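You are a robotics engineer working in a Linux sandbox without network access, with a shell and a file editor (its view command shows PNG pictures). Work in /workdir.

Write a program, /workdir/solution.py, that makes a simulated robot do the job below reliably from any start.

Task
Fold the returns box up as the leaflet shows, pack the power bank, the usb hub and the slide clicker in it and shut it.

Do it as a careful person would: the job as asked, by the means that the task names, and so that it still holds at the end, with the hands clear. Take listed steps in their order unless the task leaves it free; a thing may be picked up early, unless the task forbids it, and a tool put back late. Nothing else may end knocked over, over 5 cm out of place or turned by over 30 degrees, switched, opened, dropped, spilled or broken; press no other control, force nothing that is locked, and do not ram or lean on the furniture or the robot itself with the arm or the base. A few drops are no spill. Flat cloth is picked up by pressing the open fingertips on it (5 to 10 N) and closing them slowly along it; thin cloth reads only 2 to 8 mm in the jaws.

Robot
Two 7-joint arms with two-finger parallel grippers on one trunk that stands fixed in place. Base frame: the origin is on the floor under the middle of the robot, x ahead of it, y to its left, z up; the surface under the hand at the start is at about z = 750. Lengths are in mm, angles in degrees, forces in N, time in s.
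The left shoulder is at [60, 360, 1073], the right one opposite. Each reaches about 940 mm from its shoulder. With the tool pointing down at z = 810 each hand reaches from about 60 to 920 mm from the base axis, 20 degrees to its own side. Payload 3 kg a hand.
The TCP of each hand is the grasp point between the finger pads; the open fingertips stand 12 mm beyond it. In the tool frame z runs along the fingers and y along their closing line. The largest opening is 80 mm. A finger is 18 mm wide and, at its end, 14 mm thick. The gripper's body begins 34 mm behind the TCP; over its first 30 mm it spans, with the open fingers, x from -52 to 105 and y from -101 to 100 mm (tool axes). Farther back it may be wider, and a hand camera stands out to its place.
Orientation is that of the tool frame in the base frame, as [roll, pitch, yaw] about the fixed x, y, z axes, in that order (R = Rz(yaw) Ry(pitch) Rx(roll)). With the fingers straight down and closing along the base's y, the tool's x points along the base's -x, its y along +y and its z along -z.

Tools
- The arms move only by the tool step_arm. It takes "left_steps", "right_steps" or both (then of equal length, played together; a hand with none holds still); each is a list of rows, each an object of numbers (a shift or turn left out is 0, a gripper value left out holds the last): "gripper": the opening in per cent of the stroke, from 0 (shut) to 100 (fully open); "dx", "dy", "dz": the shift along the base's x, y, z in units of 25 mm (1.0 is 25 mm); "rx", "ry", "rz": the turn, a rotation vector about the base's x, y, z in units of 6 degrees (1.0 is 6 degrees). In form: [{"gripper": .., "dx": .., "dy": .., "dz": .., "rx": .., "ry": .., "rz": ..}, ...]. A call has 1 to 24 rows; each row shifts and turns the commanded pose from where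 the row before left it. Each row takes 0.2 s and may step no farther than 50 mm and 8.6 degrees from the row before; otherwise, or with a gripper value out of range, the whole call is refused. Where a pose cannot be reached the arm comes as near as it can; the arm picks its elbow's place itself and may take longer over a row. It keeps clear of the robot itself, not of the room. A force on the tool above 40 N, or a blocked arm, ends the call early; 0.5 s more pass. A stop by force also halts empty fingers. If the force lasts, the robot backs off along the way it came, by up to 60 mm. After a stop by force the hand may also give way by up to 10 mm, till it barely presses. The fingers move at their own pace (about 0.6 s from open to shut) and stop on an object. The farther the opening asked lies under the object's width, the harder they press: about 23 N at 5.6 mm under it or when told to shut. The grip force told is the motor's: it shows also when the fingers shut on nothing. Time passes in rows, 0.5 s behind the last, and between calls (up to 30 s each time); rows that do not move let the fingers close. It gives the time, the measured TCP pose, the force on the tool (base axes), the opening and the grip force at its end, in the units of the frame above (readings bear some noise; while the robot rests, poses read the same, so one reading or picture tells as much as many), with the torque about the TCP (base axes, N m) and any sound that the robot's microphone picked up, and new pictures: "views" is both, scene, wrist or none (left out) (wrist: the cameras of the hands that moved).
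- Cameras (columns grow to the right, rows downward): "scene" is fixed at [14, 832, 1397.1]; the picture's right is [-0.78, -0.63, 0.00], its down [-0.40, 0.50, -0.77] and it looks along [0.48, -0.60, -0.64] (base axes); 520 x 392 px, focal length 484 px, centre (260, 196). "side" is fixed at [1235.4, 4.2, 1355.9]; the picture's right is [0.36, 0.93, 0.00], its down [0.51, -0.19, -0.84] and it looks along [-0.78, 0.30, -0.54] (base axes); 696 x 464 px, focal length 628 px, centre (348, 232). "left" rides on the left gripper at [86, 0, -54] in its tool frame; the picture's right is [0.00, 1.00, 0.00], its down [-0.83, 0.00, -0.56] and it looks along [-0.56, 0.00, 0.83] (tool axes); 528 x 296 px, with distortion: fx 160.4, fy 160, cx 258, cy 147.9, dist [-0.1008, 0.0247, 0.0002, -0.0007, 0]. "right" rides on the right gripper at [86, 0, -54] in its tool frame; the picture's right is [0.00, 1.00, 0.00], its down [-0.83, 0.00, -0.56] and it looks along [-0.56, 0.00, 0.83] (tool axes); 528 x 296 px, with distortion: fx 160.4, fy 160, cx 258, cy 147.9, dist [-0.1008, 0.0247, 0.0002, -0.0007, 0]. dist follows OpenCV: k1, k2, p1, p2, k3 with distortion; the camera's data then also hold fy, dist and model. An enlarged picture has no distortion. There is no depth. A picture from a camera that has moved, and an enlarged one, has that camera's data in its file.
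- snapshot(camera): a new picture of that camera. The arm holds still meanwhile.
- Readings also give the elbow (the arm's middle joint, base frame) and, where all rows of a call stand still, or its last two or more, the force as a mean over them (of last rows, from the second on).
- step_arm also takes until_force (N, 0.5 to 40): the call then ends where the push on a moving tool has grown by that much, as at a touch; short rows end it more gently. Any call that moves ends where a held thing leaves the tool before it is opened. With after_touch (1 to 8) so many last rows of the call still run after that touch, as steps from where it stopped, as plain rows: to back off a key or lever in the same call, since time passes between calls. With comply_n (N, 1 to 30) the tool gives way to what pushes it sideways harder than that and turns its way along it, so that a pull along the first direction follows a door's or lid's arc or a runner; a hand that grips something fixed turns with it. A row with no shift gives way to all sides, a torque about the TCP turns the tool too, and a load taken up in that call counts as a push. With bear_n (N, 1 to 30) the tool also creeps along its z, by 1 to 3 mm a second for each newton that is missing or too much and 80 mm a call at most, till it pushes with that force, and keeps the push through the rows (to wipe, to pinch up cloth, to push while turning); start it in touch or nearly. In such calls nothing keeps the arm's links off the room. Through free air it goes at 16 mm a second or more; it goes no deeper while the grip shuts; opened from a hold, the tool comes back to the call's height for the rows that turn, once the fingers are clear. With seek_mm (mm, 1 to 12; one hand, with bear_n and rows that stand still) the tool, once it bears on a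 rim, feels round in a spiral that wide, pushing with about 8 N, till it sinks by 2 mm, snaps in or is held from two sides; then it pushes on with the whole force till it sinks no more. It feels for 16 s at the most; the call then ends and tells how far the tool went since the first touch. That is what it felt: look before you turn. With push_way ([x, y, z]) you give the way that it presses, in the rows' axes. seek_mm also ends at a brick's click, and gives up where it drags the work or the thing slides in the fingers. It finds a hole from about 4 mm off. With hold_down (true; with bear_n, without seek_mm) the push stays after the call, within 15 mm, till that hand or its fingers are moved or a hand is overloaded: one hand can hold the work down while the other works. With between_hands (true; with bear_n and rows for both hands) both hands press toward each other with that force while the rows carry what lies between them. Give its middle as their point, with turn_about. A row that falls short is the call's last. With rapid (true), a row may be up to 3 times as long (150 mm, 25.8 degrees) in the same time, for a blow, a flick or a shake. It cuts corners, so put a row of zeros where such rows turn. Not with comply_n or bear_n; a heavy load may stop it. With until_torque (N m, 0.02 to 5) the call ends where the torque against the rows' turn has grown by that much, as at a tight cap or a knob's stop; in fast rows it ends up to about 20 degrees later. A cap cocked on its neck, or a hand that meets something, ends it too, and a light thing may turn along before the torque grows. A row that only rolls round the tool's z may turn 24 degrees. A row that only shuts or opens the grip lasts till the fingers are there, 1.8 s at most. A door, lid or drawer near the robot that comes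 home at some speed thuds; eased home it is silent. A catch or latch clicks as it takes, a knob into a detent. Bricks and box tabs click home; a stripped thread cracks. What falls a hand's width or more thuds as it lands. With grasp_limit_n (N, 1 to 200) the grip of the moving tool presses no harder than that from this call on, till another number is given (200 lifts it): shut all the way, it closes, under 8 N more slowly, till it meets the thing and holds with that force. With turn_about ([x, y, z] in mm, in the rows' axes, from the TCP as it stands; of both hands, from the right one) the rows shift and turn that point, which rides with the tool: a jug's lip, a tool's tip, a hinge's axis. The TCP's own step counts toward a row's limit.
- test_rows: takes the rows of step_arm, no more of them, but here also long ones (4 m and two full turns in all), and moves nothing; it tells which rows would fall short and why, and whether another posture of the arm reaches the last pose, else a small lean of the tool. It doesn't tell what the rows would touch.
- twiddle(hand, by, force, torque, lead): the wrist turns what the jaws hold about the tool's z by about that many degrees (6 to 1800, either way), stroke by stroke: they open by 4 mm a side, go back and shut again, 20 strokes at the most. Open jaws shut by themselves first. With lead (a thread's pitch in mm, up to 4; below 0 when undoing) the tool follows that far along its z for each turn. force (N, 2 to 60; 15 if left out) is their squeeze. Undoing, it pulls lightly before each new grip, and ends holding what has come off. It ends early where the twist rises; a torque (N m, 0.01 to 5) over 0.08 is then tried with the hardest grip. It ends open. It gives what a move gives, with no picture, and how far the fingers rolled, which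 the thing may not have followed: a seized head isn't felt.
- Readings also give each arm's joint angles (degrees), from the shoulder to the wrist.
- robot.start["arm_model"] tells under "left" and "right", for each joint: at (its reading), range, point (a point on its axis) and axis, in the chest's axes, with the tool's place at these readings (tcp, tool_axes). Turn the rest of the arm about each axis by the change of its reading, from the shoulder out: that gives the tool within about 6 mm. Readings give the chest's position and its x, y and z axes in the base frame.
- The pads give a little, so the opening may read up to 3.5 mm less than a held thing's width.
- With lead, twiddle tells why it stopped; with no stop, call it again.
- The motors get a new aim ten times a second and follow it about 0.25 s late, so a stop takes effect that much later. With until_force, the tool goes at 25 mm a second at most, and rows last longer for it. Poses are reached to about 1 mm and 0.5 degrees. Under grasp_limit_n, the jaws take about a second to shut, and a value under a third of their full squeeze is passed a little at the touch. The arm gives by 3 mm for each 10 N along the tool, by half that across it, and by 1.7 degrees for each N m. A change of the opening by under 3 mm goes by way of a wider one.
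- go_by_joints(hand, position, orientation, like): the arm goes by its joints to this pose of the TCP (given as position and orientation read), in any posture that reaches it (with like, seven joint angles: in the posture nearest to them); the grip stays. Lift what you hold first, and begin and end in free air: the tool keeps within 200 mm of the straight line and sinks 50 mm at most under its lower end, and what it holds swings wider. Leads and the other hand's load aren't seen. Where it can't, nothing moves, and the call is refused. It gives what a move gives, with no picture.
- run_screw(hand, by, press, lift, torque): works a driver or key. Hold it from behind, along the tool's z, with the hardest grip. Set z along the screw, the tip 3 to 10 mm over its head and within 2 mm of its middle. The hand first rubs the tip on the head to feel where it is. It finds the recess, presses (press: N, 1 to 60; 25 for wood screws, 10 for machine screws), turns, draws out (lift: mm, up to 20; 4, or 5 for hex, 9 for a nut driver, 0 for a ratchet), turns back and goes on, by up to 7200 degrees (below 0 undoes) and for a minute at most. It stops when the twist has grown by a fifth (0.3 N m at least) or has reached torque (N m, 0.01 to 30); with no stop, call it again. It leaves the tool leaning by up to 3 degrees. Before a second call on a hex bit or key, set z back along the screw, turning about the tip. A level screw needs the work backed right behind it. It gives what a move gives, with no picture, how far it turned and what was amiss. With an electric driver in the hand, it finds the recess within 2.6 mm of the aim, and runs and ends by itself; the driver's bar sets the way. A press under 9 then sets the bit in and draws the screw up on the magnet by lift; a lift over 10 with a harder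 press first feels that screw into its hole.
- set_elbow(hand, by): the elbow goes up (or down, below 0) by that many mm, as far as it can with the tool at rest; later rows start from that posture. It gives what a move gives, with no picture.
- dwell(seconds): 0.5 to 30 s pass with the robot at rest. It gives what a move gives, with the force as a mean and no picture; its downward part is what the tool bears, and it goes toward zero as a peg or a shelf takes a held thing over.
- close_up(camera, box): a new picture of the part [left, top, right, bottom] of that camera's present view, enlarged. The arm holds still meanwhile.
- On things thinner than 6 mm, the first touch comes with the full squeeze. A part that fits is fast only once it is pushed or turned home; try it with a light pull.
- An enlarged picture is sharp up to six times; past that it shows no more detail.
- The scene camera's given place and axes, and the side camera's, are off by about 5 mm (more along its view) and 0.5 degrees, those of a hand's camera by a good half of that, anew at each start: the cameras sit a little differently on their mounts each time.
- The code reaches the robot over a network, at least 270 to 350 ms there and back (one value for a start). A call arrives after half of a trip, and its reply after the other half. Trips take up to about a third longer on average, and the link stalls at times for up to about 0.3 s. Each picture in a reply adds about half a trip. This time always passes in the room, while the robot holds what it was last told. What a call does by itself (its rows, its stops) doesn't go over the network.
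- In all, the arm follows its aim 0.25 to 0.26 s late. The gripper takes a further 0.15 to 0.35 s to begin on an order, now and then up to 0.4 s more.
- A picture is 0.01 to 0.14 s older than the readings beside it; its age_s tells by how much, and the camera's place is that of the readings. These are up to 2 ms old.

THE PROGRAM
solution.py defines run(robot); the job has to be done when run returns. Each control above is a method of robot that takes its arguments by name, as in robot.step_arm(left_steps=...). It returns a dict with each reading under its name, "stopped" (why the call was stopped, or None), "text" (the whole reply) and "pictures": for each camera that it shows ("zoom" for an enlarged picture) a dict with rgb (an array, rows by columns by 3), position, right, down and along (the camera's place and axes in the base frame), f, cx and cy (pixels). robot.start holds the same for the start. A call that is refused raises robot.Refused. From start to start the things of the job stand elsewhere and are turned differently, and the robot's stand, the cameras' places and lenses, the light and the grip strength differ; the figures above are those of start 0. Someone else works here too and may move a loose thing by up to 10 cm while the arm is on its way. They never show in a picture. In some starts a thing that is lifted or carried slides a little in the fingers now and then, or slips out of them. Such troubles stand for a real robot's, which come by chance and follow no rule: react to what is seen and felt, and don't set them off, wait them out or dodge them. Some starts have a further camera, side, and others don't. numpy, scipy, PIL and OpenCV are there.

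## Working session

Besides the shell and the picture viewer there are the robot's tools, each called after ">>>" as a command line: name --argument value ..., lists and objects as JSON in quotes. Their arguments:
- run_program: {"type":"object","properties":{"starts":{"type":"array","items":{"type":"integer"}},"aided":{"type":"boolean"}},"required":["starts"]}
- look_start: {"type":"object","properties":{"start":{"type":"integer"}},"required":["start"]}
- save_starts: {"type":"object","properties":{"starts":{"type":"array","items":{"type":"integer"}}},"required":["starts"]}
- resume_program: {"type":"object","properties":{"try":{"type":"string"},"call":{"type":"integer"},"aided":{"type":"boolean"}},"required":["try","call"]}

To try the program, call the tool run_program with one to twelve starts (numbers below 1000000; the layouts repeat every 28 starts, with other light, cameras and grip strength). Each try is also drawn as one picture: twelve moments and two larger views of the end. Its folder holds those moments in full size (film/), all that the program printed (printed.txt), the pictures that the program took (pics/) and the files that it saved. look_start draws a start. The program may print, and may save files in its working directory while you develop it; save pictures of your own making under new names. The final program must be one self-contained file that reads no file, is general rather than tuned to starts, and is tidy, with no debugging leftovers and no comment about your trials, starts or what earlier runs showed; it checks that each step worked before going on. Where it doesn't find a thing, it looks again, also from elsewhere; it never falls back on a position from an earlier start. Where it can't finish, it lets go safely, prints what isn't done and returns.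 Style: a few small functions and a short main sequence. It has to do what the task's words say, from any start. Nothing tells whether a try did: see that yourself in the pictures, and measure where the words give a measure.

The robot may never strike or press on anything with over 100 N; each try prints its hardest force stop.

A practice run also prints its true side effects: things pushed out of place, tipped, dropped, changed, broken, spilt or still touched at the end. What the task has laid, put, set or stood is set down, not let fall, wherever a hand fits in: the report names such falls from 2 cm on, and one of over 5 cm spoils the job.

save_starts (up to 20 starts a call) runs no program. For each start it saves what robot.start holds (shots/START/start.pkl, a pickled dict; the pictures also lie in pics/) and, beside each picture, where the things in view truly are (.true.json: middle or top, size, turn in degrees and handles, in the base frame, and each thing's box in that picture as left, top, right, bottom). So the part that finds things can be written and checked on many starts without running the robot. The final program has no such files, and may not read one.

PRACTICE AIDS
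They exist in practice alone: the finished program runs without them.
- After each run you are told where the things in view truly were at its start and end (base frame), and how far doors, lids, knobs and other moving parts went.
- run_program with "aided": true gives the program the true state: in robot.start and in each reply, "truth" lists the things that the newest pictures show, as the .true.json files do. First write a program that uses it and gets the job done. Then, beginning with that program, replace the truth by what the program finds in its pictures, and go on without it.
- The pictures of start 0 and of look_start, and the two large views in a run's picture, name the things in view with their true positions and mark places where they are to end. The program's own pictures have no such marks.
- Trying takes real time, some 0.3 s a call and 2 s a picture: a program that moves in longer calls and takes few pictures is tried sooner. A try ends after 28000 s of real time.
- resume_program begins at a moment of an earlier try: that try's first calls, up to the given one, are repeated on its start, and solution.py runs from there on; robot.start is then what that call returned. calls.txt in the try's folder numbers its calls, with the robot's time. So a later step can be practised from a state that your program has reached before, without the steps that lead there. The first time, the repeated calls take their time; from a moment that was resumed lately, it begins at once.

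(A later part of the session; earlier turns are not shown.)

>>> run_program --starts '[9,7]' --aided true

```text
start 9: the program ran to its end; ended at 692 s after 236 calls; force stops 3, the hardest at 40 N; side effects: none; picture: runs/055_start9/film.png
truly, at the start (base frame, mm): returns box middle [448.0, 176.0, 751.0], turned 24.0 degrees; power bank middle [367.0, -133.0, 760.0], turned 86.0 degrees; returns box inside top [447.0, 177.0, 753.0], turned 24.0 degrees; usb hub middle [468.0, -219.0, 759.0], turned -77.0 degrees; slide clicker middle [584.0, -98.0, 760.0], turned -168.0 degrees; returns box right side middle [564.0, 228.0, 751.0], turned to 0.0 degrees (shut 90.0, open 0.0); returns box right back ear middle [521.0, 321.0, 751.0], turned to 0.0 degrees (shut 90.0, open 0.0); returns box back wall middle [406.0, 269.0, 751.0], turned to -0.0 degrees (shut 90.0, open 0.0); returns box right front ear middle [606.0, 135.0, 751.0], turned to -0.0 degrees (shut 90.0, open 0.0); returns box front wall middle [490.0, 83.0, 751.0], turned to -0.0 degrees (shut 90.0, open 0.0); returns box right lid wing middle [470.0, 408.0, 751.0], turned to 0.0 degrees (shut 90.0, open 0.0); returns box inner wall middle [514.0, 31.0, 751.0], turned to -0.0 degrees (shut 90.0, open 0.0); returns box wall top middle [502.0, 56.0, 751.0], turned to -0.0 degrees (shut 90.0, open 0.0); returns box lid middle [365.0, 357.0, 751.0], turned to -0.0 degrees (shut 90.0, open 0.0); returns box left side middle [332.0, 123.0, 751.0], turned to 0.0 degrees (shut 90.0, open 0.0); returns box left front ear middle [375.0, 30.0, 751.0], turned to -0.0 degrees (shut 90.0, open 0.0)
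truly, at the end (base frame, mm): returns box middle [395.0, 29.0, 752.0], turned 2.0 degrees; power bank middle [380.0, -332.0, 760.0], turned 180.0 degrees; returns box inside top [395.0, 31.0, 753.0], turned 2.0 degrees; usb hub middle [470.0, -332.0, 759.0], turned -89.0 degrees; slide clicker middle [562.0, -325.0, 760.0], turned 180.0 degrees; returns box wall top middle [398.0, -44.0, 803.0], turned to 86.5 degrees (shut 90.0, open 0.0); returns box lid flap middle [383.0, 321.0, 752.0], turned to 0.2 degrees (shut 90.0, open 0.0); returns box front wall middle [398.0, -47.0, 777.0], turned to 89.4 degrees (shut 90.0, open 0.0); returns box inner wall middle [398.0, -40.0, 778.0], turned to 92.7 degrees (shut 90.0, open 0.0); returns box right front ear middle [470.0, -41.0, 777.0], turned to 89.6 degrees (shut 90.0, open 0.0); returns box left front ear middle [326.0, -47.0, 777.0], turned to 89.6 degrees (shut 90.0, open 0.0); returns box right lid wing middle [502.0, 237.0, 757.0], turned to 16.1 degrees (shut 90.0, open 0.0); returns box lid middle [387.0, 229.0, 751.0], turned to 0.0 degrees (shut 90.0, open 0.0)
truly, parts that move: returns box right side turns from 90 (shut) to 0 (open) degrees: 0 at the start, 0 to 152.5 on the way, 89.9 at the end; returns box right back ear turns from 90 (shut) to 0 (open) degrees: 0 at the start, -51.4 to 151.4 on the way, 90.3 at the end; returns box back wall turns from 90 (shut) to 0 (open) degrees: -0 at the start, -1.6 to 7.1 on the way, -0 at the end; returns box right front ear turns from 90 (shut) to 0 (open) degrees: -0 at the start, -51.5 to 150.9 on the way, 89.6 at the end; returns box front wall turns from 90 (shut) to 0 (open) degrees: -0 at the start, -0.4 to 90.5 on the way, 89.4 at the end; returns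 box right lid wing turns from 90 (shut) to 0 (open) degrees: 0 at the start, -0.1 to 38 on the way, 16.1 at the end; returns box inner wall turns from 90 (shut) to 0 (open) degrees: -0 at the start, -0 to 110.5 on the way, 92.7 at the end; returns box wall top turns from 90 (shut) to 0 (open) degrees: -0 at the start, -0.3 to 97.7 on the way, 86.5 at the end
parked 41 71.9 [448. 176.] 24.0 {} [[-20, 1], [18, 41]] 0
TROUBLE slide stopped in row 17 (left hand): the force on the tool passed its limit at 40 N (the readings are from after the stop); the commanded pose is now the measured one [[417.0, 297.0, 765.0], [13.0, 17.0, -2.0, 160.0, 6.0, 3.0, -73.0], [376.0, -81.0, 765.0], [1.0, 26.0, 30.0, 146.0, -52.0, 17.0, -21.0]]
slid 54 110.0 [419.  96.] 12.0 {} [[-29, 6], [19, 33]] 0
slid 64 138.1 [385.  25.] 1.0 {} [[-33, 4], [15, 30]] 0
cal 72 155.4 [385.  25.] 1.0 {} [[-21, 11], [14, 31]] 0
cal 80 172.8 [385.  25.] 1.0 {} [[-20, 10], [132, -19]] 0
raise_far_panels 95 218.0 [394.  24.] 1.0 {'far side': 17, 'far wing': 16} [[-20, 12], [-26, 7]] 0
fold_near_side 111 284.0 [394.  24.] 2.0 {'near side': 92, 'near front ear': -32, 'near back ear': -32} [[-23, 12], [-24, 10]] 0
fold_far_side 128 351.4 [392.  24.] 2.0 {'far side': 91, 'far front ear': -28, 'far back ear': -28} [[-5, 20], [-23, 11]] 0
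fold_front_ears 150 446.1 [391.  23.] 2.0 {'near side': 89, 'near front ear': 90, 'far front ear': 90} [[0, 22], [-18, 15]] 0
fold_back_ears 172 538.7 [391.  23.] 2.0 {'near back ear': 89, 'far back ear': 91} [[8, 24], [-18, 14]] 0
raise_front 187 573.9 [394.  25.] 2.0 {'front wall': 35} [[12, 25], [-21, 14]] 0
roll_front 204 615.6 [394.  25.] 2.0 {'front wall': 90, 'wall top': 76, 'inner wall': 103} [[14, 24], [-27, 12]] 0
seat_tabs 211 629.1 [394.  25.] 2.0 {'wall top': 86, 'inner wall': 93} [[14, 24], [-27, 11]] 2
TROUBLE fold_far_wing stopped in row 16 (left hand): the force on the tool passed its limit at 40 N (the readings are from after the stop); the commanded pose is now the measured one [[546.0, 242.0, 764.0], [-18.0, 34.0, 28.0, 126.0, -22.0, 38.0, -151.0], [354.0, 225.0, 768.0], [65.0, 43.0, -0.0, 105.0, -40.0, 28.0, 97.0]]
fold_far_wing 224 660.9 [394.  28.] 2.0 {} [[16, 25], [-27, 12]] 2
TROUBLE fold_far_wing stopped in row 16 (left hand): the force on the tool passed its limit at 40 N (the readings are from after the stop); the commanded pose is now the measured one [[546.0, 249.0, 764.0], [-20.0, 35.0, 30.0, 126.0, -24.0, 39.0, -150.0], [354.0, 228.0, 767.0], [63.0, 43.0, 1.0, 104.0, -41.0, 29.0, 98.0]]
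fold_far_wing 236 690.8 [395.  29.] 2.0 {} [[18, 26], [-24, 15]] 2
END failed fold_far_wing

start 7: the program ran to its end; ended at 673 s after 225 calls; force stops 1, the hardest at 46 N; side effects: none; picture: runs/055_start7/film.png
truly, at the start (base frame, mm): returns box middle [705.0, 333.0, 751.0], turned -4.0 degrees; power bank middle [700.0, 49.0, 760.0], turned 137.0 degrees; returns box inside top [705.0, 335.0, 753.0], turned -4.0 degrees; usb hub middle [683.0, -108.0, 759.0], turned 33.0 degrees; slide clicker middle [798.0, -98.0, 760.0], turned 151.0 degrees; returns box left back ear middle [586.0, 444.0, 751.0], turned to 0.0 degrees (shut 90.0, open 0.0); returns box left side middle [578.0, 343.0, 751.0], turned to 0.0 degrees (shut 90.0, open 0.0); returns box left lid wing middle [604.0, 544.0, 751.0], turned to 0.0 degrees (shut 90.0, open 0.0); returns box back wall middle [713.0, 435.0, 751.0], turned to -0.0 degrees (shut 90.0, open 0.0); returns box left front ear middle [570.0, 241.0, 751.0], turned to -0.0 degrees (shut 90.0, open 0.0); returns box lid middle [720.0, 532.0, 751.0], turned to 0.0 degrees (shut 90.0, open 0.0); returns box front wall middle [697.0, 231.0, 751.0], turned to -0.0 degrees (shut 90.0, open 0.0); returns box lid flap middle [727.0, 624.0, 751.0], turned to 0.0 degrees (shut 90.0, open 0.0); returns box wall top middle [695.0, 202.0, 751.0], turned to -0.0 degrees (shut 90.0, open 0.0); returns box inner wall middle [692.0, 174.0, 751.0], turned to -0.0 degrees (shut 90.0, open 0.0); returns box right back ear middle [839.0, 425.0, 751.0], turned to 0.0 degrees (shut 90.0, open 0.0)
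truly, at the end (base frame, mm): returns box middle [583.0, 70.0, 752.0], turned -1.0 degrees; power bank middle [632.0, -330.0, 760.0], turned 179.0 degrees; returns box inside top [583.0, 72.0, 753.0], turned -1.0 degrees; usb hub middle [539.0, -330.0, 759.0], turned 90.0 degrees; slide clicker middle [721.0, -331.0, 760.0], turned -180.0 degrees; returns box lid flap middle [586.0, 362.0, 752.0], turned to 0.1 degrees (shut 90.0, open 0.0); returns box left lid wing middle [468.0, 274.0, 752.0], turned to 0.3 degrees (shut 90.0, open 0.0); returns box lid middle [585.0, 270.0, 751.0], turned to 0.1 degrees (shut 90.0, open 0.0); returns box inner wall middle [582.0, -17.0, 807.0], turned to 52.1 degrees (shut 90.0, open 0.0); returns box wall top middle [582.0, -40.0, 793.0], turned to 54.1 degrees (shut 90.0, open 0.0)
truly, parts that move: returns box left back ear turns from 90 (shut) to 0 (open) degrees: 0 at the start, -38.8 to 151.3 on the way, 90.3 at the end; returns box left side turns from 90 (shut) to 0 (open) degrees: 0 at the start, -0.3 to 149.2 on the way, 89.8 at the end; returns box left lid wing turns from 90 (shut) to 0 (open) degrees: 0 at the start, 0 to 0.3 on the way, 0.3 at the end; returns box back wall turns from 90 (shut) to 0 (open) degrees: -0 at the start, -1.7 to 7.6 on the way, -0.1 at the end; returns box left front ear turns from 90 (shut) to 0 (open) degrees: -0 at the start, -38.9 to 151.5 on the way, 89.5 at the end; returns box lid turns from 90 (shut) to 0 (open) degrees: 0 at the start, -0.1 to 1.3 on the way, 0.1 at the end; returns box front wall turns from 90 (shut) to 0 (open) degrees: -0 at the start, -0.6 to 90.5 on the way, 47.7 at the end; returns box lid flap turns from 90 (shut) to 0 (open) degrees: 0 at the start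, 0 to 0.1 on the way, 0.1 at the end
parked 41 71.7 [705. 333.] -4.0 {} [[-7, 6], [17, 51]] 0
slid 56 128.2 [585.  88.] 0.0 {} [[-17, 14], [28, 43]] 0
slid 64 146.9 [572.  63.] -1.0 {} [[-18, 14], [28, 43]] 0
cal 72 164.1 [572.  63.] -1.0 {} [[3, 24], [27, 42]] 0
cal 80 181.4 [572.  63.] -1.0 {} [[2, 23], [135, -13]] 0
raise_far_panels 95 226.1 [581.  63.] -1.0 {'far side': 18, 'far wing': 16} [[4, 25], [128, -25]] 0
fold_near_side 112 292.3 [583.  63.] -1.0 {'near side': 89, 'near front ear': -20, 'near back ear': -20} [[3, 26], [125, -36]] 0
fold_far_side 130 361.9 [583.  63.] 0.0 {'far side': 89, 'far front ear': -20, 'far back ear': -20} [[123, -49], [125, -35]] 0
fold_front_ears 154 459.8 [582.  62.] -1.0 {'near front ear': 90, 'far front ear': 89} [[123, -48], [126, -32]] 0
fold_back_ears 177 555.5 [581.  63.] -1.0 {'near back ear': 90, 'far back ear': 90} [[122, -38], [127, -30]] 0
raise_front 192 592.1 [580.  65.] -1.0 {'front wall': 35} [[122, -37], [127, -28]] 0
roll_front 209 633.1 [581.  65.] -1.0 {'front wall': 52, 'wall top': 54, 'inner wall': 53} [[122, -38], [126, -29]] 0
TROUBLE roll_front stopped in row 7 (right hand): the force on the tool passed its limit at 46 N (the readings are from after the stop); the commanded pose is now the measured one [[586.0, 211.0, 767.0], [-53.0, 65.0, 61.0, 122.0, -69.0, 41.0, -40.0], [583.0, 2.0, 804.0], [-99.0, -60.0, 128.0, 93.0, 31.0, 62.0, 23.0]]
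roll_front 225 672.1 [583.  70.] -1.0 {'front wall': 48} [[122, -38], [125, -32]] 0
END failed roll_front
```

```bash
cd /workdir; ls; cat mk.sh pr.sh; cat src/a_core.py src/b_vision.py
```

```text
__pycache__
ck
dev
geo.py
mk.sh
mont.py
pics
pr.sh
runs
shots
solution.py
src
start0
summ.py
v
#!/bin/bash
cat "$@" > /workdir/solution.py && python3 -m py_compile /workdir/solution.py
#!/bin/sh
# pr.sh RUNPREFIX [from-pattern] [width]
for d in runs/$1*; do echo $d; sed -e "s/'//g" -e 's/\.0,/,/g; s/  */ /g' $d/printed.txt | sed -n "/${2:-.}/,\$p" | cut -c1-${3:-170}; done
"""Folds the returns box, packs the three items in it and shuts it.

Places on the box are given as (u, v, z) from the middle of its base: u across it, v toward
its lid, z up from the table. While it is folded, its "near" side faces the robot.
"""
import math
from collections import namedtuple

import cv2
import numpy as np
from scipy.spatial.transform import Rotation

TABLE = 750.0
X, Y, Z = np.eye(3)
HANDS = ("left", "right")


class Trouble(Exception):
    """A step did not go as planned."""


# ---------------------------------------------------------------- geometry

def vec(*values):
    return np.array(values, float)


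def cos_sin(degrees):
    return vec(math.cos(math.radians(degrees)), math.sin(math.radians(degrees)))


def heading(way):
    return math.degrees(math.atan2(way[1], way[0]))


def turn(axis, degrees):
    return Rotation.from_rotvec(np.divide(axis, np.linalg.norm(axis)) * math.radians(degrees)).as_matrix()


def upright(yaw, lean=(0, 0)):
    """Fingers down, the camera looking toward yaw, the wrist leaning by so many degrees toward x and y."""
    axes = turn(Z, yaw) @ np.diag([-1.0, 1.0, -1.0])
    amount = math.hypot(*lean)
    return turn([-lean[1], lean[0], 0], amount) @ axes if amount else axes


class Pose:
    """Place and axes of a hand's TCP, with the opening in mm (None keeps it)."""

    def __init__(self, point, axes, gap=None):
        self.point, self.axes, self.gap = np.asarray(point, float), axes, gap

    def shifted(self, by):
        return Pose(self.point + by, self.axes, self.gap)

    def opened(self, gap):
        return Pose(self.point, self.axes, gap)

    def swung(self, centre, axis, degrees):
        rotation = turn(axis, degrees)
        return Pose(centre + rotation @ (self.point - centre), rotation @ self.axes, self.gap)


class Frame:
    """A frame that lies on the table."""

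    def __init__(self, x, y, yaw):
        self.origin, self.yaw, self.axes = vec(x, y, TABLE), yaw, turn(Z, yaw)

    def point(self, *local):
        return self.origin + self.axes @ vec(*local)

    def local(self, point):
        return (point - self.origin) @ self.axes

    def child(self, x, y, yaw=0):
        return Frame(*self.point(x, y, 0)[:2], self.yaw + yaw)

    def toward(self, goal, share):
        x, y, _ = self.origin + share * (goal.origin - self.origin)
        return Frame(x, y, self.yaw + share * (goal.yaw - self.yaw))

    def tip(self, local, axes, gap=None, edge=0):
        """The pose that has the fingertips' middle (or their edge, along the tool's x) there."""
        return Pose(self.point(*(vec(*local) - axes @ vec(edge, 0, 12))), self.axes @ axes, gap)

    def touch(self, local, axes, gap, way):
        """The pose that has the fingertips' foremost edge or corner, in that way, there."""
        corners = np.array([[x, y, 12] for x in (-9, 9) for y in (-14 - gap / 2, 14 + gap / 2)]) @ axes.T
        foremost = corners[corners @ way > max(corners @ way) - 0.5].mean(0)
        return Pose(self.point(*(vec(*local) - foremost)), self.axes @ axes, gap)


# ---------------------------------------------------------------- arms

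class Arms:
    """Moves the hands through poses and keeps the newest readings."""

    def __init__(self, robot):
        self.robot, self.reading = robot, robot.start
        self.aim, self.clicks = {}, 0
        self.sync(*HANDS)

    def call(self, control, **arguments):
        try:
            reply = getattr(self.robot, control)(**arguments)
        except self.robot.Refused as refusal:
            self.sync(*HANDS)
            raise Trouble(str(refusal))
        if "left_position" in reply:
            self.reading = reply
        self.clicks += sum(line.count("click") for line in reply["text"].split("\n") if line.startswith("heard"))
        return reply

    def pose(self, hand):
        axes = Rotation.from_euler("xyz", self.reading[hand + "_orientation"], degrees=True)
        return Pose(self.reading[hand + "_position"], axes.as_matrix())

    def force(self, hand):
        return vec(*self.reading[hand + "_wrist_force"])

    def gap(self, hand):
        return self.reading[hand + "_opening"]

    def sync(self, *hands):
        self.aim.update({hand: self.pose(hand) for hand in hands})

    def wait(self, seconds):
        self.call("dwell", seconds=seconds)

    def rows(self, ways, mm, deg):
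        """The rows that take each hand through its poses, the hands keeping step."""
        rows = {hand: [] for hand in ways}
        for k in range(max(map(len, ways.values()))):
            legs = {}
            for hand, way in ways.items():
                start, goal = self.aim[hand], way[min(k, len(way) - 1)]
                spin = Rotation.from_matrix(goal.axes @ start.axes.T).as_rotvec(degrees=True)
                legs[hand] = (goal.point - start.point, spin, goal.gap)
                self.aim[hand] = goal
            count = max(1, *(math.ceil(max(np.linalg.norm(shift) / mm, np.linalg.norm(spin) / deg))
                             for shift, spin, _ in legs.values()))
            for hand, (shift, spin, gap) in legs.items():
                row = dict(zip(("dx", "dy", "dz", "rx", "ry", "rz"), (np.r_[shift / 25, spin / 6] / count).tolist()))
                if gap is not None:
                    row["gripper"] = float(np.clip(gap / 0.8, 0, 100))
                rows[hand] += [row] * count
        return rows

    def move(self, mm=40, deg=8, rest=0, until=None, **ways):
        """Takes each named hand through its pose or poses; true if it ended at a touch of `until` newtons."""
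        ways = {hand: way if isinstance(way, list) else [way] for hand, way in ways.items()}
        rows = {hand: steps + [{"dx": 0.0}] * rest for hand, steps in self.rows(ways, mm, deg).items()}
        for first in range(0, max(map(len, rows.values())), 24):
            steps = {hand + "_steps": steps[first:first + 24] for hand, steps in rows.items()}
            reply = self.call("step_arm", **steps, **({"until_force": until} if until else {}))
            short = [line for line in reply["text"].split("\n") if "out of reach" in line]
            if "as much as was asked" in (reply["stopped"] or ""):
                self.sync(*ways)
                return True
            if reply["stopped"] or short:
                self.sync(*HANDS)
                raise Trouble(reply["stopped"] or short[0])
        return False

    def follow(self, stages, **how):
        """Moves both hands through a list of pairs of poses."""
        self.move(**how, **{hand: [stage[hand] for stage in stages] for hand in HANDS})

    def travel(self, over=90, exact=True, **goals):
        """Up to this height over the table, across, and down to poses in free air."""
        ways = {}
        for hand, goal in goals.items():
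            start, height = self.aim[hand], TABLE + over + 12
            up, across = (np.r_[end.point[:2], max(end.point[2], height)] for end in (start, goal))
            yaw = (wrist_yaw(hand, start.axes) + wrist_yaw(hand, goal.axes)) / 2
            ways[hand] = [Pose(up, start.axes), Pose((up + across) / 2, upright(yaw), goal.gap),
                          Pose(across, goal.axes, goal.gap), goal]
        self.move(rest=1, **ways)
        if exact:
            self.sync(*goals)
            self.move(**goals)

    def bear(self, hand, force):
        """Lowers a hand that is in touch till it pushes down with about that force."""
        for _ in range(3):
            missing = force - self.force(hand)[2]
            if missing < 2:
                break
            self.move(mm=1.5, rest=2, **{hand: self.aim[hand].shifted(-Z * min(missing, 12) / 2.8)})

    def let_go(self, hand, gap=40):
        self.move(rest=3, **{hand: self.aim[hand].opened(gap)})
        self.move(mm=15, **{hand: self.aim[hand].shifted(45 * Z)})

    def back_off(self):
        """After trouble: eases both grips and draws the hands back and up."""
        for hand in HANDS:
            try:
                self.move(rest=3, **{hand: self.aim[hand].opened(self.gap(hand) + 16)})
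                back = self.aim[hand].shifted(-25 * self.aim[hand].axes[:, 2])
                self.move(mm=6, **{hand: [back, back.shifted(35 * Z)]})
            except Trouble as trouble:
                print(f"The {hand} hand could not back off: {trouble}")


def wrist_yaw(hand, axes):
    """The yaw of these axes, within the range that this hand's wrist turns through."""
    lowest = -265 if hand == "left" else -95
    yaw = heading((axes[0, 0] - axes[1, 1], axes[1, 0] + axes[0, 1])) + 180
    return (yaw - lowest) % 360 + lowest


# ---------------------------------------------------------------- the things

SIDE, WALL, EAR, WING, FLAP, HIGH = 101.6, 76.5, 73.2, 97.0, 270.6, 51.1
CARD_TINT = vec(0.16, 0.21)

# A tint is the log of red over green and of green over blue, less the table's.
Item = namedtuple("Item", "name length width height chamfer tint")
ITEMS = (Item("power bank", 92, 44, 20, 3, vec(-0.43, -0.53)),
         Item("usb hub", 96, 34, 19, 2, vec(-0.03, -0.10)),
         Item("slide clicker", 100, 36, 20, 9, vec(0.85, 0.02)))


def cut_blank():
    """Each panel's parent, the way outward from its crease, and its flat outline, which starts on the crease."""
    def band(v0, v1, half0, half1):
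        return [(-half0, v0), (half0, v0), (half1, v1), (-half1, v1)]

    panels = {"base": (None, Y, band(-WALL, WALL, SIDE, SIDE)),
              "front wall": ("base", -Y, band(-WALL, -127.6, 103, 103)),
              "wall top": ("front wall", -Y, band(-127.6, -134.4, 100, 100)),
              "inner wall": ("wall top", -Y, band(-134.4, -185, 99.5, 96)),
              "back wall": ("base", Y, band(WALL, 127.7, 103, 103)),
              "lid": ("back wall", Y, band(127.7, FLAP, 98, 98)),
              "flap": ("lid", Y, band(FLAP, 313, 92, 81))}
    side = np.array([(SIDE, -73.5), (SIDE, 73.5), (153, 73.5), (153, -73.5)])
    wing = np.array([(WING, 134), (108, 137), (118, 143), (131, 158), (141, 181), (141, 247), (WING, 263)])
    ear = np.array([(105, EAR), (151, EAR), (151, 112), (141, 132), (105, 132)])
    for name, u in (("near", -1), ("far", 1)):
        panels[name + " side"] = ("base", u * X, side * (u, 1))
        panels[name + " wing"] = ("lid", u * X, wing * (u, 1))
        for end, v in (("front", -1), ("back", 1)):
            panels[f"{name} {end} ear"] = (name + " side", v * Y, ear * (u, v))
    return panels


PANELS = cut_blank()


def prism(outline, height):
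    return np.array([(x, y, z) for z in (0, height) for x, y in outline])


def item_solid(item, place, floor=0):
    x, y, cut = item.length / 2, item.width / 2, item.chamfer
    outline = [(a * corner[0], b * corner[1]) for a in (-1, 1) for b in (-1, 1) for corner in ((x - cut, y), (x, y - cut))]
    return prism(outline, item.height) @ place.axes.T + place.point(0, 0, floor)


class Box(Frame):
    """The box's place and, by each panel's name, the angle of its crease."""

    def __init__(self, x, y, yaw, angles=None):
        super().__init__(x, y, yaw)
        self.angles = {**dict.fromkeys(PANELS, 0.0), **(angles or {})}

    def __getitem__(self, panel):
        return self.angles[panel]

    def changed(self, angles=None, place=None):
        place = place or self
        return Box(*place.origin[:2], place.yaw, {**self.angles, **(angles or {})})

    def solids(self):
        """The corners of every panel, in the base frame."""
        placed, solids = {None: (self.axes, self.origin)}, []
        for name, (parent, outward, outline) in PANELS.items():
            axes, origin = placed[parent]
            fold, crease = turn((outward[1], -outward[0], 0), self[name]), vec(*outline[0], 1.5)
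            placed[name] = axes @ fold, origin + axes @ (crease - fold @ crease)
            solids.append(prism(outline, 3) @ placed[name][0].T + placed[name][1])
        return solids


# ---------------------------------------------------------------- seeing

CAMERA = vec(86, 0, -54)
CAMERA_AXES = np.array([[0, 1, 0], [-0.83, 0, -0.56], [-0.56, 0, 0.83]]).T


def looking(camera, target):
    """The hand's pose that has its camera at that place and the target in view beside the fingers."""
    way = np.subtract(target, camera)
    yaw, slant = heading(way), heading((-way[2], math.hypot(*way[:2]))) - 20
    axes = upright(yaw, -slant * cos_sin(yaw))
    return Pose(camera - axes @ CAMERA, axes, 80)


class Eyes:
    def __init__(self, arms):
        self.arms = arms

    def shoot(self, hand, points=None):
        """An enlarged picture of these points, or of all that the hand's camera sees."""
        frame = vec(10, 0, 518, 285)
        if points is not None:
            pose = self.arms.pose(hand)
            local = ((points - pose.point) @ pose.axes - CAMERA) @ CAMERA_AXES
            pixels = 160 * local[:, :2] / local[:, 2:] + (258, 148)
            frame = np.clip(np.r_[pixels.min(0) - 10, pixels.max(0) + 10], 0, (528, 296, 528, 296))
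        return View(hand, self.arms.call("close_up", camera=hand, box=frame.round().astype(int).tolist())["pictures"]["zoom"])

    def from_home(self, box):
        """Both hands go to their places beside the box and take a picture of it."""
        corners = np.vstack(box.solids())
        middle = (corners.min(0) + corners.max(0)) / 2
        cameras = {"left": vec(440, 520, TABLE + 420), "right": vec(440, -340, TABLE + 420)}
        self.arms.travel(max(90, corners[:, 2].max() - TABLE + 40), exact=False,
                         **{hand: looking(camera, middle + 0.12 * (camera - middle) * (1, 1, 0)) for hand, camera in cameras.items()})
        return [self.shoot(hand, corners) for hand in HANDS]

    def from_above(self, box, hand):
        views = []
        for u in (-120, 120):
            self.arms.travel(exact=False, **{hand: looking(box.point(u, 60, 370), box.point(-u / 20, 60, 0))})
            views.append(self.shoot(hand, np.vstack(box.solids())))
        return views
```

```bash
cd /workdir; cat src/c_steps.py; cat dev/w1.py
```

```text
# ---------------------------------------------------------------- ways to handle card

def press(arms, box, hand, u, v, axes, gap=80, force=18, level=3):
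    """Holds the card down with the fingertips."""
    arms.travel(**{hand: box.touch((u, v, level + 7), axes, gap, -Z)})
    arms.move(mm=1.5, rest=2, **{hand: box.touch((u, v, level - 4), axes, gap, -Z)})
    arms.bear(hand, force)


def pinch(arms, hand, pose, gap=50):
    """Straddles an upright panel from above and shuts on it."""
    arms.travel(80, **{hand: pose.opened(gap)})
    arms.move(rest=2, **{hand: [pose.opened(g) for g in (50, 38, 26, 16, 8, 0) if g < gap]})
    if not 1 < arms.gap(hand) < 15:
        raise Trouble("the panel is not in the fingers")


def sweep(crease, length, angle, lean, gap, yaw=180, deep=14, bite=0):
    """The pose whose fingers' sides hold a panel at that angle; the crease's x points outward."""
    along, under, finger = cos_sin(angle), cos_sin(angle - 90), cos_sin(90 - lean)
    x, z = (length - bite) * along + 1.5 * under - deep * (finger if angle < 90 - lean else along)
    axes = upright(yaw, (lean, 0))
    return crease.tip((x, 0, z + 1.5), axes, gap, edge=-9 * np.sign(axes[0, 0]))


def fold(arms, hand, crease, length, start, top, gap, leans, yaw=180, overhangs=False, hold=25):
    """Takes a panel by its raised or overhanging edge, bends it to `top` and holds it there to set the crease."""
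    def at(angle, bite=0):
        deep = 14 if overhangs or angle > 45 else min(14, length * cos_sin(angle)[1] - 3)
        return sweep(crease, length, angle, np.interp(angle, [100, 150], leans), gap, yaw, deep, bite)

    if start < 40:
        arms.travel(62, **{hand: at(start, -10)})
        arms.move(mm=2, rest=1, **{hand: at(start, 2)})
    else:
        start -= 15
        arms.travel(75, **{hand: at(start, -3)})
    angle = min(top + 4, 162)
    rise = [at(a, max(0, 1 - (a - start) / 15)) for a in np.arange(start + 3, angle - 2, 4)]
    arms.move(rest=2, **{hand: rise + [at(angle)]})
    for _ in range(3):
        step = at(top + 1).point - at(top).point
        short = (at(top).point - arms.pose(hand).point) @ step / (step @ step)
        if short < 1.5:
            break
        angle += min(5, short)
        arms.move(mm=2, rest=2, **{hand: at(angle)})
    arms.wait(hold)
    arms.move(**{hand: [at(a) for a in np.arange(top - 5, top / 2 - 6, -6)]})


def slide_blank(arms, box, goal):
    """Slides the flat blank over the table under both hands' fingertips."""
    def at(share, height):
        place = box.toward(goal, share)
        return {"left": place.tip((40, 200, height), upright(-90), 0),
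                "right": place.tip((-72, -160, height), upright(90), 0)}

    arms.travel(50, **at(0, 10))
    arms.move(mm=1.5, rest=2, **at(0, -1))
    arms.follow([at(share, -1) for share in (0.25, 0.5, 0.75, 1)], mm=1.8)
    arms.move(mm=5, **at(1, 20))


def slide_tray(arms, box, goal):
    """Takes the tray by its front wall and slides it to the goal."""
    def at(share):
        return box.toward(goal, share).tip((0, -73, 34), upright(180), 0)

    pinch(arms, "right", at(0), 40)
    count = int(abs(goal.yaw - box.yaw) + np.linalg.norm(goal.origin - box.origin) / 2) // 5 + 3
    arms.move(right=[at(share).shifted(Z) for share in np.linspace(0, 1, count)] + [at(1)])
    arms.let_go("right", 36)


# ---------------------------------------------------------------- folding the box up

def raise_far_panels(arms, box):
    """Pins the far side and far wing and tilts the rest of the blank, which leaves both raised."""
    def at(angle, bite):
        return sweep(box.child(SIDE, 10, 180), 254.6, angle, 25, 70, bite=bite)

    press(arms, box, "left", 124, 150, upright(-180, (8, 0)), force=20)
    arms.travel(right=at(0, -10))
    arms.move(mm=2, rest=1, right=at(0, 1))
    arms.move(right=[at(a, 2) for a in [1, 2, 3, 4.5, *range(6, 45, 2)]])
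    arms.wait(8)
    arms.move(right=[at(a, 2) for a in np.linspace(44, 21, 7)])
    arms.move(right=[at(a, 0) for a in np.linspace(19, 0, 8)] + [at(0, -10)],
              left=[arms.aim["left"].shifted(z * Z) for z in range(5, 50, 5)])


def fold_near_side(arms, box):
    press(arms, box, "left", 60, 45, upright(-90, (0, 25)), gap=40)
    fold(arms, "right", box.child(-SIDE, -10, 180), 51.4, box["near side"], 151, 70, (25, 10), overhangs=True)


def fold_far_side(arms, box):
    press(arms, box, "right", -55, -20, upright(0, (0, -15)), gap=40, force=20)
    fold(arms, "left", box.child(SIDE, 10), 51.4, box["far side"], 151, 70, (10, 10), yaw=0)


def fold_ear(arms, box, hand, side, end, start):
    """Pinches an ear of an upright side and swings it in."""
    def at(angle):
        cos, sin = cos_sin(angle)
        return box.tip((side * (SIDE - 50 * sin), end * (EAR + 50 * cos), 29), upright(end * (side * angle - 90)), 0)

    pinch(arms, hand, at(start))
    arms.move(**{hand: [at(a) for a in np.linspace(start, 151, 25)[1:]]})
    arms.wait(20)
    arms.move(**{hand: [at(a) for a in np.linspace(151, 90, 9)[1:]]})
    arms.let_go(hand, 30)


def fold_ears(arms, box, hand, end):
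    for side, name in ((1, "far"), (-1, "near")):
        angle = box[f"{name} {'front' if end < 0 else 'back'} ear"]
        if angle < 60:
            fold_ear(arms, box, hand, side, end, angle)


def fold_front_ears(arms, box):
    press(arms, box, "left", 0, 215, upright(-90), force=16)
    fold_ears(arms, box, "right", -1)


def fold_back_ears(arms, box):
    press(arms, box, "right", 0, -160, upright(90), force=16)
    fold_ears(arms, box, "left", 1)


def raise_front(arms, box):
    """Tips the tray back by its far side to get behind the front strip's edge, and raises that."""
    wall = box.tip((SIDE, 42, 25), upright(-90, (0, 20)), 0)

    def tipped(angle):
        return wall.swung(box.point(0, WALL, 1.5), -box.axes[:, 0], angle)

    def at(angle, bite=0):
        return sweep(box.child(25, -WALL, -90), 107.5, angle, 15, 80, bite=bite)

    pinch(arms, "left", wall)
    arms.move(left=[tipped(a) for a in np.linspace(0, 9, 5)])
    arms.travel(right=at(14, -12))
    arms.move(mm=2, rest=1, right=at(14, 2.5))
    arms.move(left=[tipped(a) for a in np.linspace(9, 0, 7)], right=[at(a, 2.5) for a in np.linspace(14, 21, 7)])
    arms.move(rest=3, right=[at(a, max(0, 2.5 - (a - 21) / 15)) for a in np.linspace(24, 82, 17)])
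    arms.move(right=[at(a) for a in np.linspace(80, 38, 7)] + [at(38, -20)])
    arms.let_go("left", 50)


def roll_front(arms, box):
    """Pushes the front wall up, rolls the inner wall over the ears and pinches its tabs into their slots."""
    def way(angle):
        return cos_sin(180 - angle)

    def behind(angle, clear=0):
        v, z = 107.5 * way(angle) + 1.5 * way(angle - 90)
        return box.tip((0, v - WALL - 48 - clear, z - 13.5), upright(0), 60)

    def pad(angle):
        """Where the inner fingertip meets the inner wall when that points at this angle."""
        reach = np.interp(angle, [130, 180], [36, 41])
        return (vec(-WALL - 12 * np.clip((190 - angle) / 40, 0, 1), 52.6) + 6.8 * way(min(188, angle / 2 + 75))
                + reach * way(angle) + 0.5 * way(angle - 90))

    def jaws(inner, lean, gap=None):
        """The inner fingertip at that place; without a gap, the outer finger on the front wall."""
        across = way(180 + lean)
        gap = gap or (inner - vec(-WALL - 1.5, 52.6)) @ across
        return box.tip((0, *(inner - across * gap / 2)), upright(0, (0, lean)), gap)

    def over(angle, gap=None):
        return jaws(pad(angle), np.clip(angle - 195, 0, 20), gap)

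    press(arms, box, "left", 0, 150, upright(-90, (0, 15)), force=16)
    arms.travel(120, right=behind(box["front wall"], 8))
    arms.move(rest=1, right=[behind(a) for a in np.linspace(box["front wall"], 86, 9)]
              + [over(a, 64) for a in range(90, 196, 7)])
    arms.move(rest=3, right=[over(202, 64), over(209, 60), over(216, 56), over(223, 51), over(231), over(240)])
    stroke = (pad(240)[0] + 69.5) / cos_sin(20)[0]
    shut = [jaws(pad(240) - way(200) * d, 20) for d in np.linspace(0, stroke, 6)[1:]]
    arms.move(rest=5, right=shut + [shut[-1].opened(0)])
    arms.move(rest=5, right=shut[-1].opened(arms.gap("right") - 1.5))
    arms.move(rest=3, right=shut[-2::-1])
    arms.let_go("right", 36)


def seat_tabs(arms, box):
    """Presses on the top of the front wall till its tabs click home."""
    arms.travel(right=box.tip((0, -72, 62), upright(90), 70))
    arms.move(mm=1.5, rest=2, until=18, right=box.tip((0, -72, 44), upright(90)))
    arms.move(mm=10, right=arms.aim["right"].shifted(30 * Z))


def fold_far_wing(arms, box):
    """The wings are bent only just past upright: their spring is what holds the lid shut."""
    press(arms, box, "right", -38, 200, upright(0, (-20, 0)))
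    fold(arms, "left", box.child(WING, 214), 44, box["far wing"], 100, 30, (12, 12), hold=10)


def fold_near_wing(arms, box):
    press(arms, box, "left", 56, 262, upright(-90, (0, 22)), gap=24, force=20)
    fold(arms, "right", box.child(-WING, 203, 180), 44, box["near wing"], 102, 20, (25, 25), overhangs=True, hold=10)


def raise_flap(arms, box):
    """Tilts the box by its far wing with the flap's edge on the table, which leaves the flap raised."""
    wing = box.tip((WING, 236, 4.5), upright(90, (0, 4)), 0)

    def at(angle):
        return wing.swung(box.point(0, FLAP, 1.5), -box.axes[:, 0], angle).shifted(box.axes[:, 1] * angle / 5)

    pinch(arms, "left", wing, 72)
    arms.move(left=[at(a) for a in np.linspace(0, 50, 18)])
    arms.wait(8)
    arms.move(left=[at(a) for a in np.linspace(50, 0, 15)])
    arms.let_go("left", 60)


def fold_flap(arms, box):
    """The flap is bent nearly double, so that it stays turned in enough to pass the front wall."""
    press(arms, box, "right", 0, 160, upright(90, (0, -8)))
    fold(arms, "left", box.child(0, FLAP, 90), 42.4, box["flap"], 163, 70, (20, 20))


# ---------------------------------------------------------------- shutting it

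def hold_tray(arms, box):
    press(arms, box, "right", 0, -74, upright(90, (0, -40)), force=16, level=54)


def raise_lid(arms, box):
    """Lifts the lid by its far wing, which leaves it standing clear of the table."""
    wing = box.tip((WING, 230, 19), upright(90, (0, 25)), 0)

    def at(angle):
        return wing.swung(box.point(0, WALL, 1.5), box.axes[:, 0], angle)

    hold_tray(arms, box)
    pinch(arms, "left", wing, 72)
    arms.move(left=[at(a) for a in np.linspace(0, 58, 20)])
    arms.wait(8)
    arms.move(left=[at(a) for a in np.linspace(58, 28, 8)])
    arms.let_go("left", 60)


def crease_lid(arms, box):
    """Swings back wall and lid up from behind and a little past upright, and lets them spring back."""
    crease, start = box.child(0, WALL, 90), box["back wall"] + 0.75 * box["lid"]

    def at(angle, bite=0):
        if angle < 90:
            return sweep(crease, 195.6, angle, 22, 80, bite=bite)
        return sweep(crease, 144.5, angle, 22, 80).shifted(HIGH * Z)

    hold_tray(arms, box)
    arms.travel(170, left=at(start, -20))
    arms.move(mm=3, left=at(start, 1))
    arms.move(left=[at(a) for a in np.r_[np.linspace(start, 89, 20), np.linspace(92, 120, 8)]])
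    arms.wait(20)
    arms.move(left=[at(a) for a in np.r_[np.linspace(116, 92, 6), np.linspace(86, 50, 9)]] + [at(50, -20)])
    arms.move(mm=10, right=arms.aim["right"].shifted(30 * Z), left=arms.aim["left"].shifted(70 * Z))


def tuck_lid(arms, box):
    """Pushes both wings in and carries the lid down between the fingertips."""
    def at(wall, lid, share=1, clear=0):
        poses = {}
        for hand, side, name in zip(HANDS, (-1, 1), ("near wing", "far wing")):
            angle = box[name] + share * (97 - box[name])
            out, depth = 23 * cos_sin(angle) + 1.5 * cos_sin(angle - 90)
            v, z = (WALL, 1.5) + HIGH * cos_sin(wall) + 116 * cos_sin(wall + lid) + depth * cos_sin(wall + lid + 90)
            axes = turn(Z, 15 * side) @ upright(90, (45 * side, 0))
            poses[hand] = box.touch((side * (WING + out + clear), v, z), axes, 0, -side * X)
        return poses

    start = box["back wall"], box["lid"]
    way = np.array([start, (start[0] + 14, start[1] + 4), (76, 27), (84, 35), (85, 48), (83, 66), (81, 84)])
    arms.travel(230, **at(*start, 0, 30))
    arms.follow([at(*start, 0, 2)], mm=7)
    arms.follow([at(*start, share) for share in np.linspace(0, 1, 10)], rest=2)
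    arms.follow([at(*(a + share * (b - a))) for a, b in zip(way, way[1:]) for share in np.linspace(0, 1, 7)[1:]], rest=1)
    arms.follow([at(*way[-1], 1, 30)], mm=4)


def press_lid(arms, box):
    """Pushes the lid down till it is level with the walls."""
    arms.travel(130, right=box.tip((0, -52, 100), upright(90), 80))
    arms.move(mm=2.5, rest=2, until=12, right=box.tip((0, -52, 53.5), upright(90)))
    arms.wait(10)
    arms.move(mm=4, right=arms.aim["right"].shifted(30 * Z))

# ---- dev wrapper: truth-driven, records pictures
import pickle, glob, json, time
np.set_printoptions(precision=1, suppress=True, linewidth=200)
EDGE=[307,377,320,277,420,317,427,480,440,267,330,367,370,420,370,313,403,427,327,310,383,420,327,427,320,433,413,437]
T={}; LOG=[]; N=[0]
def note(r):
    for t in r.get('truth') or []: T[t['name'].replace('returns box ','').replace('left ','near ').replace('right ','far ').replace('lid w','w').replace('lid f','f')]=t
_call=Arms.call
def _c(self,control,**a):
    r=_call(self,control,**a); note(r); N[0]+=1; return r
Arms.call=_c
class View:
    def __init__(s,hand,pic): s.hand=hand; s.pic=pic
def tbox():
    b=T['returns box']; return Box(*b['centre'][:2],b['yaw'],{k:T[k]['now'] for k in PANELS if k in T})
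def titem(it):
    t=T[it.name]; yaw=t['yaw']+(90 if t['size'][1]>t['size'][0] else 0)
    return Frame(t['centre'][0],t['centre'][1],(yaw+30)%180-30)
def rec(arms,tag,views):
    LOG.append(dict(tag=tag,views=[(v.hand,v.pic) for v in views],T=dict(T),pose={h:(arms.reading[h+'_position'],arms.reading[h+'_orientation']) for h in HANDS}))
    pickle.dump(LOG,open('log.pkl','wb'))
def look(arms,eyes,old,guess,tag):
    v=eyes.from_home(guess); b=tbox(); rec(arms,tag,v)
    print(tag,N[0],arms.reading['clock'],b.origin[:2],b.yaw,{k:round(a) for k,a in b.angles.items() if abs(a-old[k])>1.5},[[round(arms.reading[h+'_joint angles'][k]) for k in(2,4)] for h in HANDS],arms.clicks)
    return b
def carry(arms,eyes,it,goal,floor=0,nudge=0):
    for _ in range(4):
        thing=titem(it)
        arms.travel(right=thing.tip((0,0,34),upright(0),76))
        rec(arms,'hover '+it.name,[eyes.shoot('right',item_solid(it,thing)*1.0)])
        arms.call('snapshot',camera='right')
        if np.linalg.norm(titem(it).origin-thing.origin)<4: break
        print('moved',it.name,titem(it).origin-thing.origin)
    arms.move(mm=5,right=thing.tip((0,0,7),upright(0)),until=10)
    arms.move(rest=4,right=arms.aim['right'].opened(0))
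    width=arms.gap('right')
    arms.travel(68 if floor else 38,right=goal.tip((0,0,floor+30),upright(0)))
    arms.move(mm=4,rest=1,right=goal.tip((0,0,floor+6.5),upright(0)),until=12)
    if nudge: arms.move(mm=3,rest=1,right=[arms.aim['right'].shifted(b) for b in(1.5*Z,1.5*Z+nudge*goal.axes[:,1],nudge*goal.axes[:,1])])
    arms.let_go('right',width+6)
def attempt(arms,tag,f,*a):
    try: f(arms,*a)
    except Trouble as e:
        print('TROUBLE',tag,e,[np.round(arms.reading[h+k]).tolist() for h in HANDS for k in('_position','_joint angles')]); arms.back_off()
def run(robot):
    arms=Arms(robot); eyes=Eyes(arms); note(robot.start); c=T['returns box']['centre']
    def d(s):
        for f in glob.glob(f'/workdir/shots/{s}/pics/*.true.json'):
            for t in json.load(open(f))['things']:
                if t['name']=='returns box': return abs(t['centre'][0]-c[0])+abs(t['centre'][1]-c[1])
        return 1e9
    edge=EDGE[min(range(28),key=d)]
    arms.travel(exact=False,left=looking(vec(520,540,1170),vec(520,300,TABLE)),right=looking(vec(540,-430,1110),vec(540,-230,TABLE)))
    v=[eyes.shoot(h) for h in HANDS]
    arms.travel(exact=False,right=looking(vec(540,-200,1110),vec(540,0,TABLE))); v.append(eyes.shoot('right')); rec(arms,'survey',v)
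    for k,it in enumerate(sorted(ITEMS,key=lambda i:T[i.name]['centre'][0])):
        attempt(arms,'park',carry,eyes,it,Frame(max(edge+60,380)+90*k,-330,90))
    goal=Frame(edge+np.interp(edge,[400,480],[117,90]),np.interp(edge,[300,480],[20,60]),0)
    box=look(arms,eyes,tbox(),tbox(),'parked')
    for k in range(5):
        if abs(box.origin[0]-goal.origin[0])<6 and abs(box.origin[1]-goal.origin[1])<20 and abs(box.yaw)<2: break
        attempt(arms,'slide',slide_blank,box,goal); box=look(arms,eyes,box,box.changed(place=goal),'slid')
    for h in HANDS:
        rec(arms,'above',eyes.from_above(box,h)); box=look(arms,eyes,box,box,'cal')
    def go(box,f,want,*a,place=None):
        for k in range(2):
            attempt(arms,f.__name__,f,box,*a)
            box=look(arms,eyes,box,box.changed({n:e for n,(l,e) in want.items()},place),f.__name__)
            if all(box[n]>=l for n,(l,e) in want.items()): return box
        raise Trouble('failed '+f.__name__)
    try:
        for f,want in [(raise_far_panels,{'far side':(10,17),'far wing':(10,17)}),(fold_near_side,{'near side':(83,90)}),(fold_far_side,{'far side':(83,90)}),
          (fold_front_ears,{'near front ear':(70,90),'far front ear':(70,90)}),(fold_back_ears,{'near back ear':(70,90),'far back ear':(70,90)}),(raise_front,{'front wall':(20,36)}),
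          (roll_front,{'front wall':(85,90),'wall top':(65,80),'inner wall':(80,100)}),(seat_tabs,{'wall top':(83,87)}),(fold_far_wing,{'far wing':(45,58)}),(fold_near_wing,{'near wing':(45,58)}),
          (raise_flap,{'flap':(12,20)}),(fold_flap,{'flap':(97,102)})]:
            box=go(box,f,want)
        for it,u,nudge in zip(ITEMS,(-47,11,52),(0,17,0)):
            attempt(arms,'pack',carry,eyes,it,box.child(u,2,90),3,nudge); box=look(arms,eyes,box,box,'pack')
        arms.travel(exact=False,right=looking(box.point(0,-100,300),box.point(0,0,0))); rec(arms,'inside',[eyes.shoot('right',box.solids()[0])])
        print([box.local(titem(i).origin)[:2] for i in ITEMS]); box=look(arms,eyes,box,box,'packed')
        box=go(box,raise_lid,{'back wall':(12,23)}); box=go(box,crease_lid,{'back wall':(38,46),'lid':(5,13)})
        end=Frame(max(edge+110,420),0,-90); box=go(box,slide_tray,{},end,place=end)
        box=go(box,tuck_lid,{'back wall':(75,88),'lid':(60,75),'near wing':(80,88),'far wing':(80,88)}); box=go(box,press_lid,{'lid':(87,90)})
    except Trouble as e: print('END',e)
```

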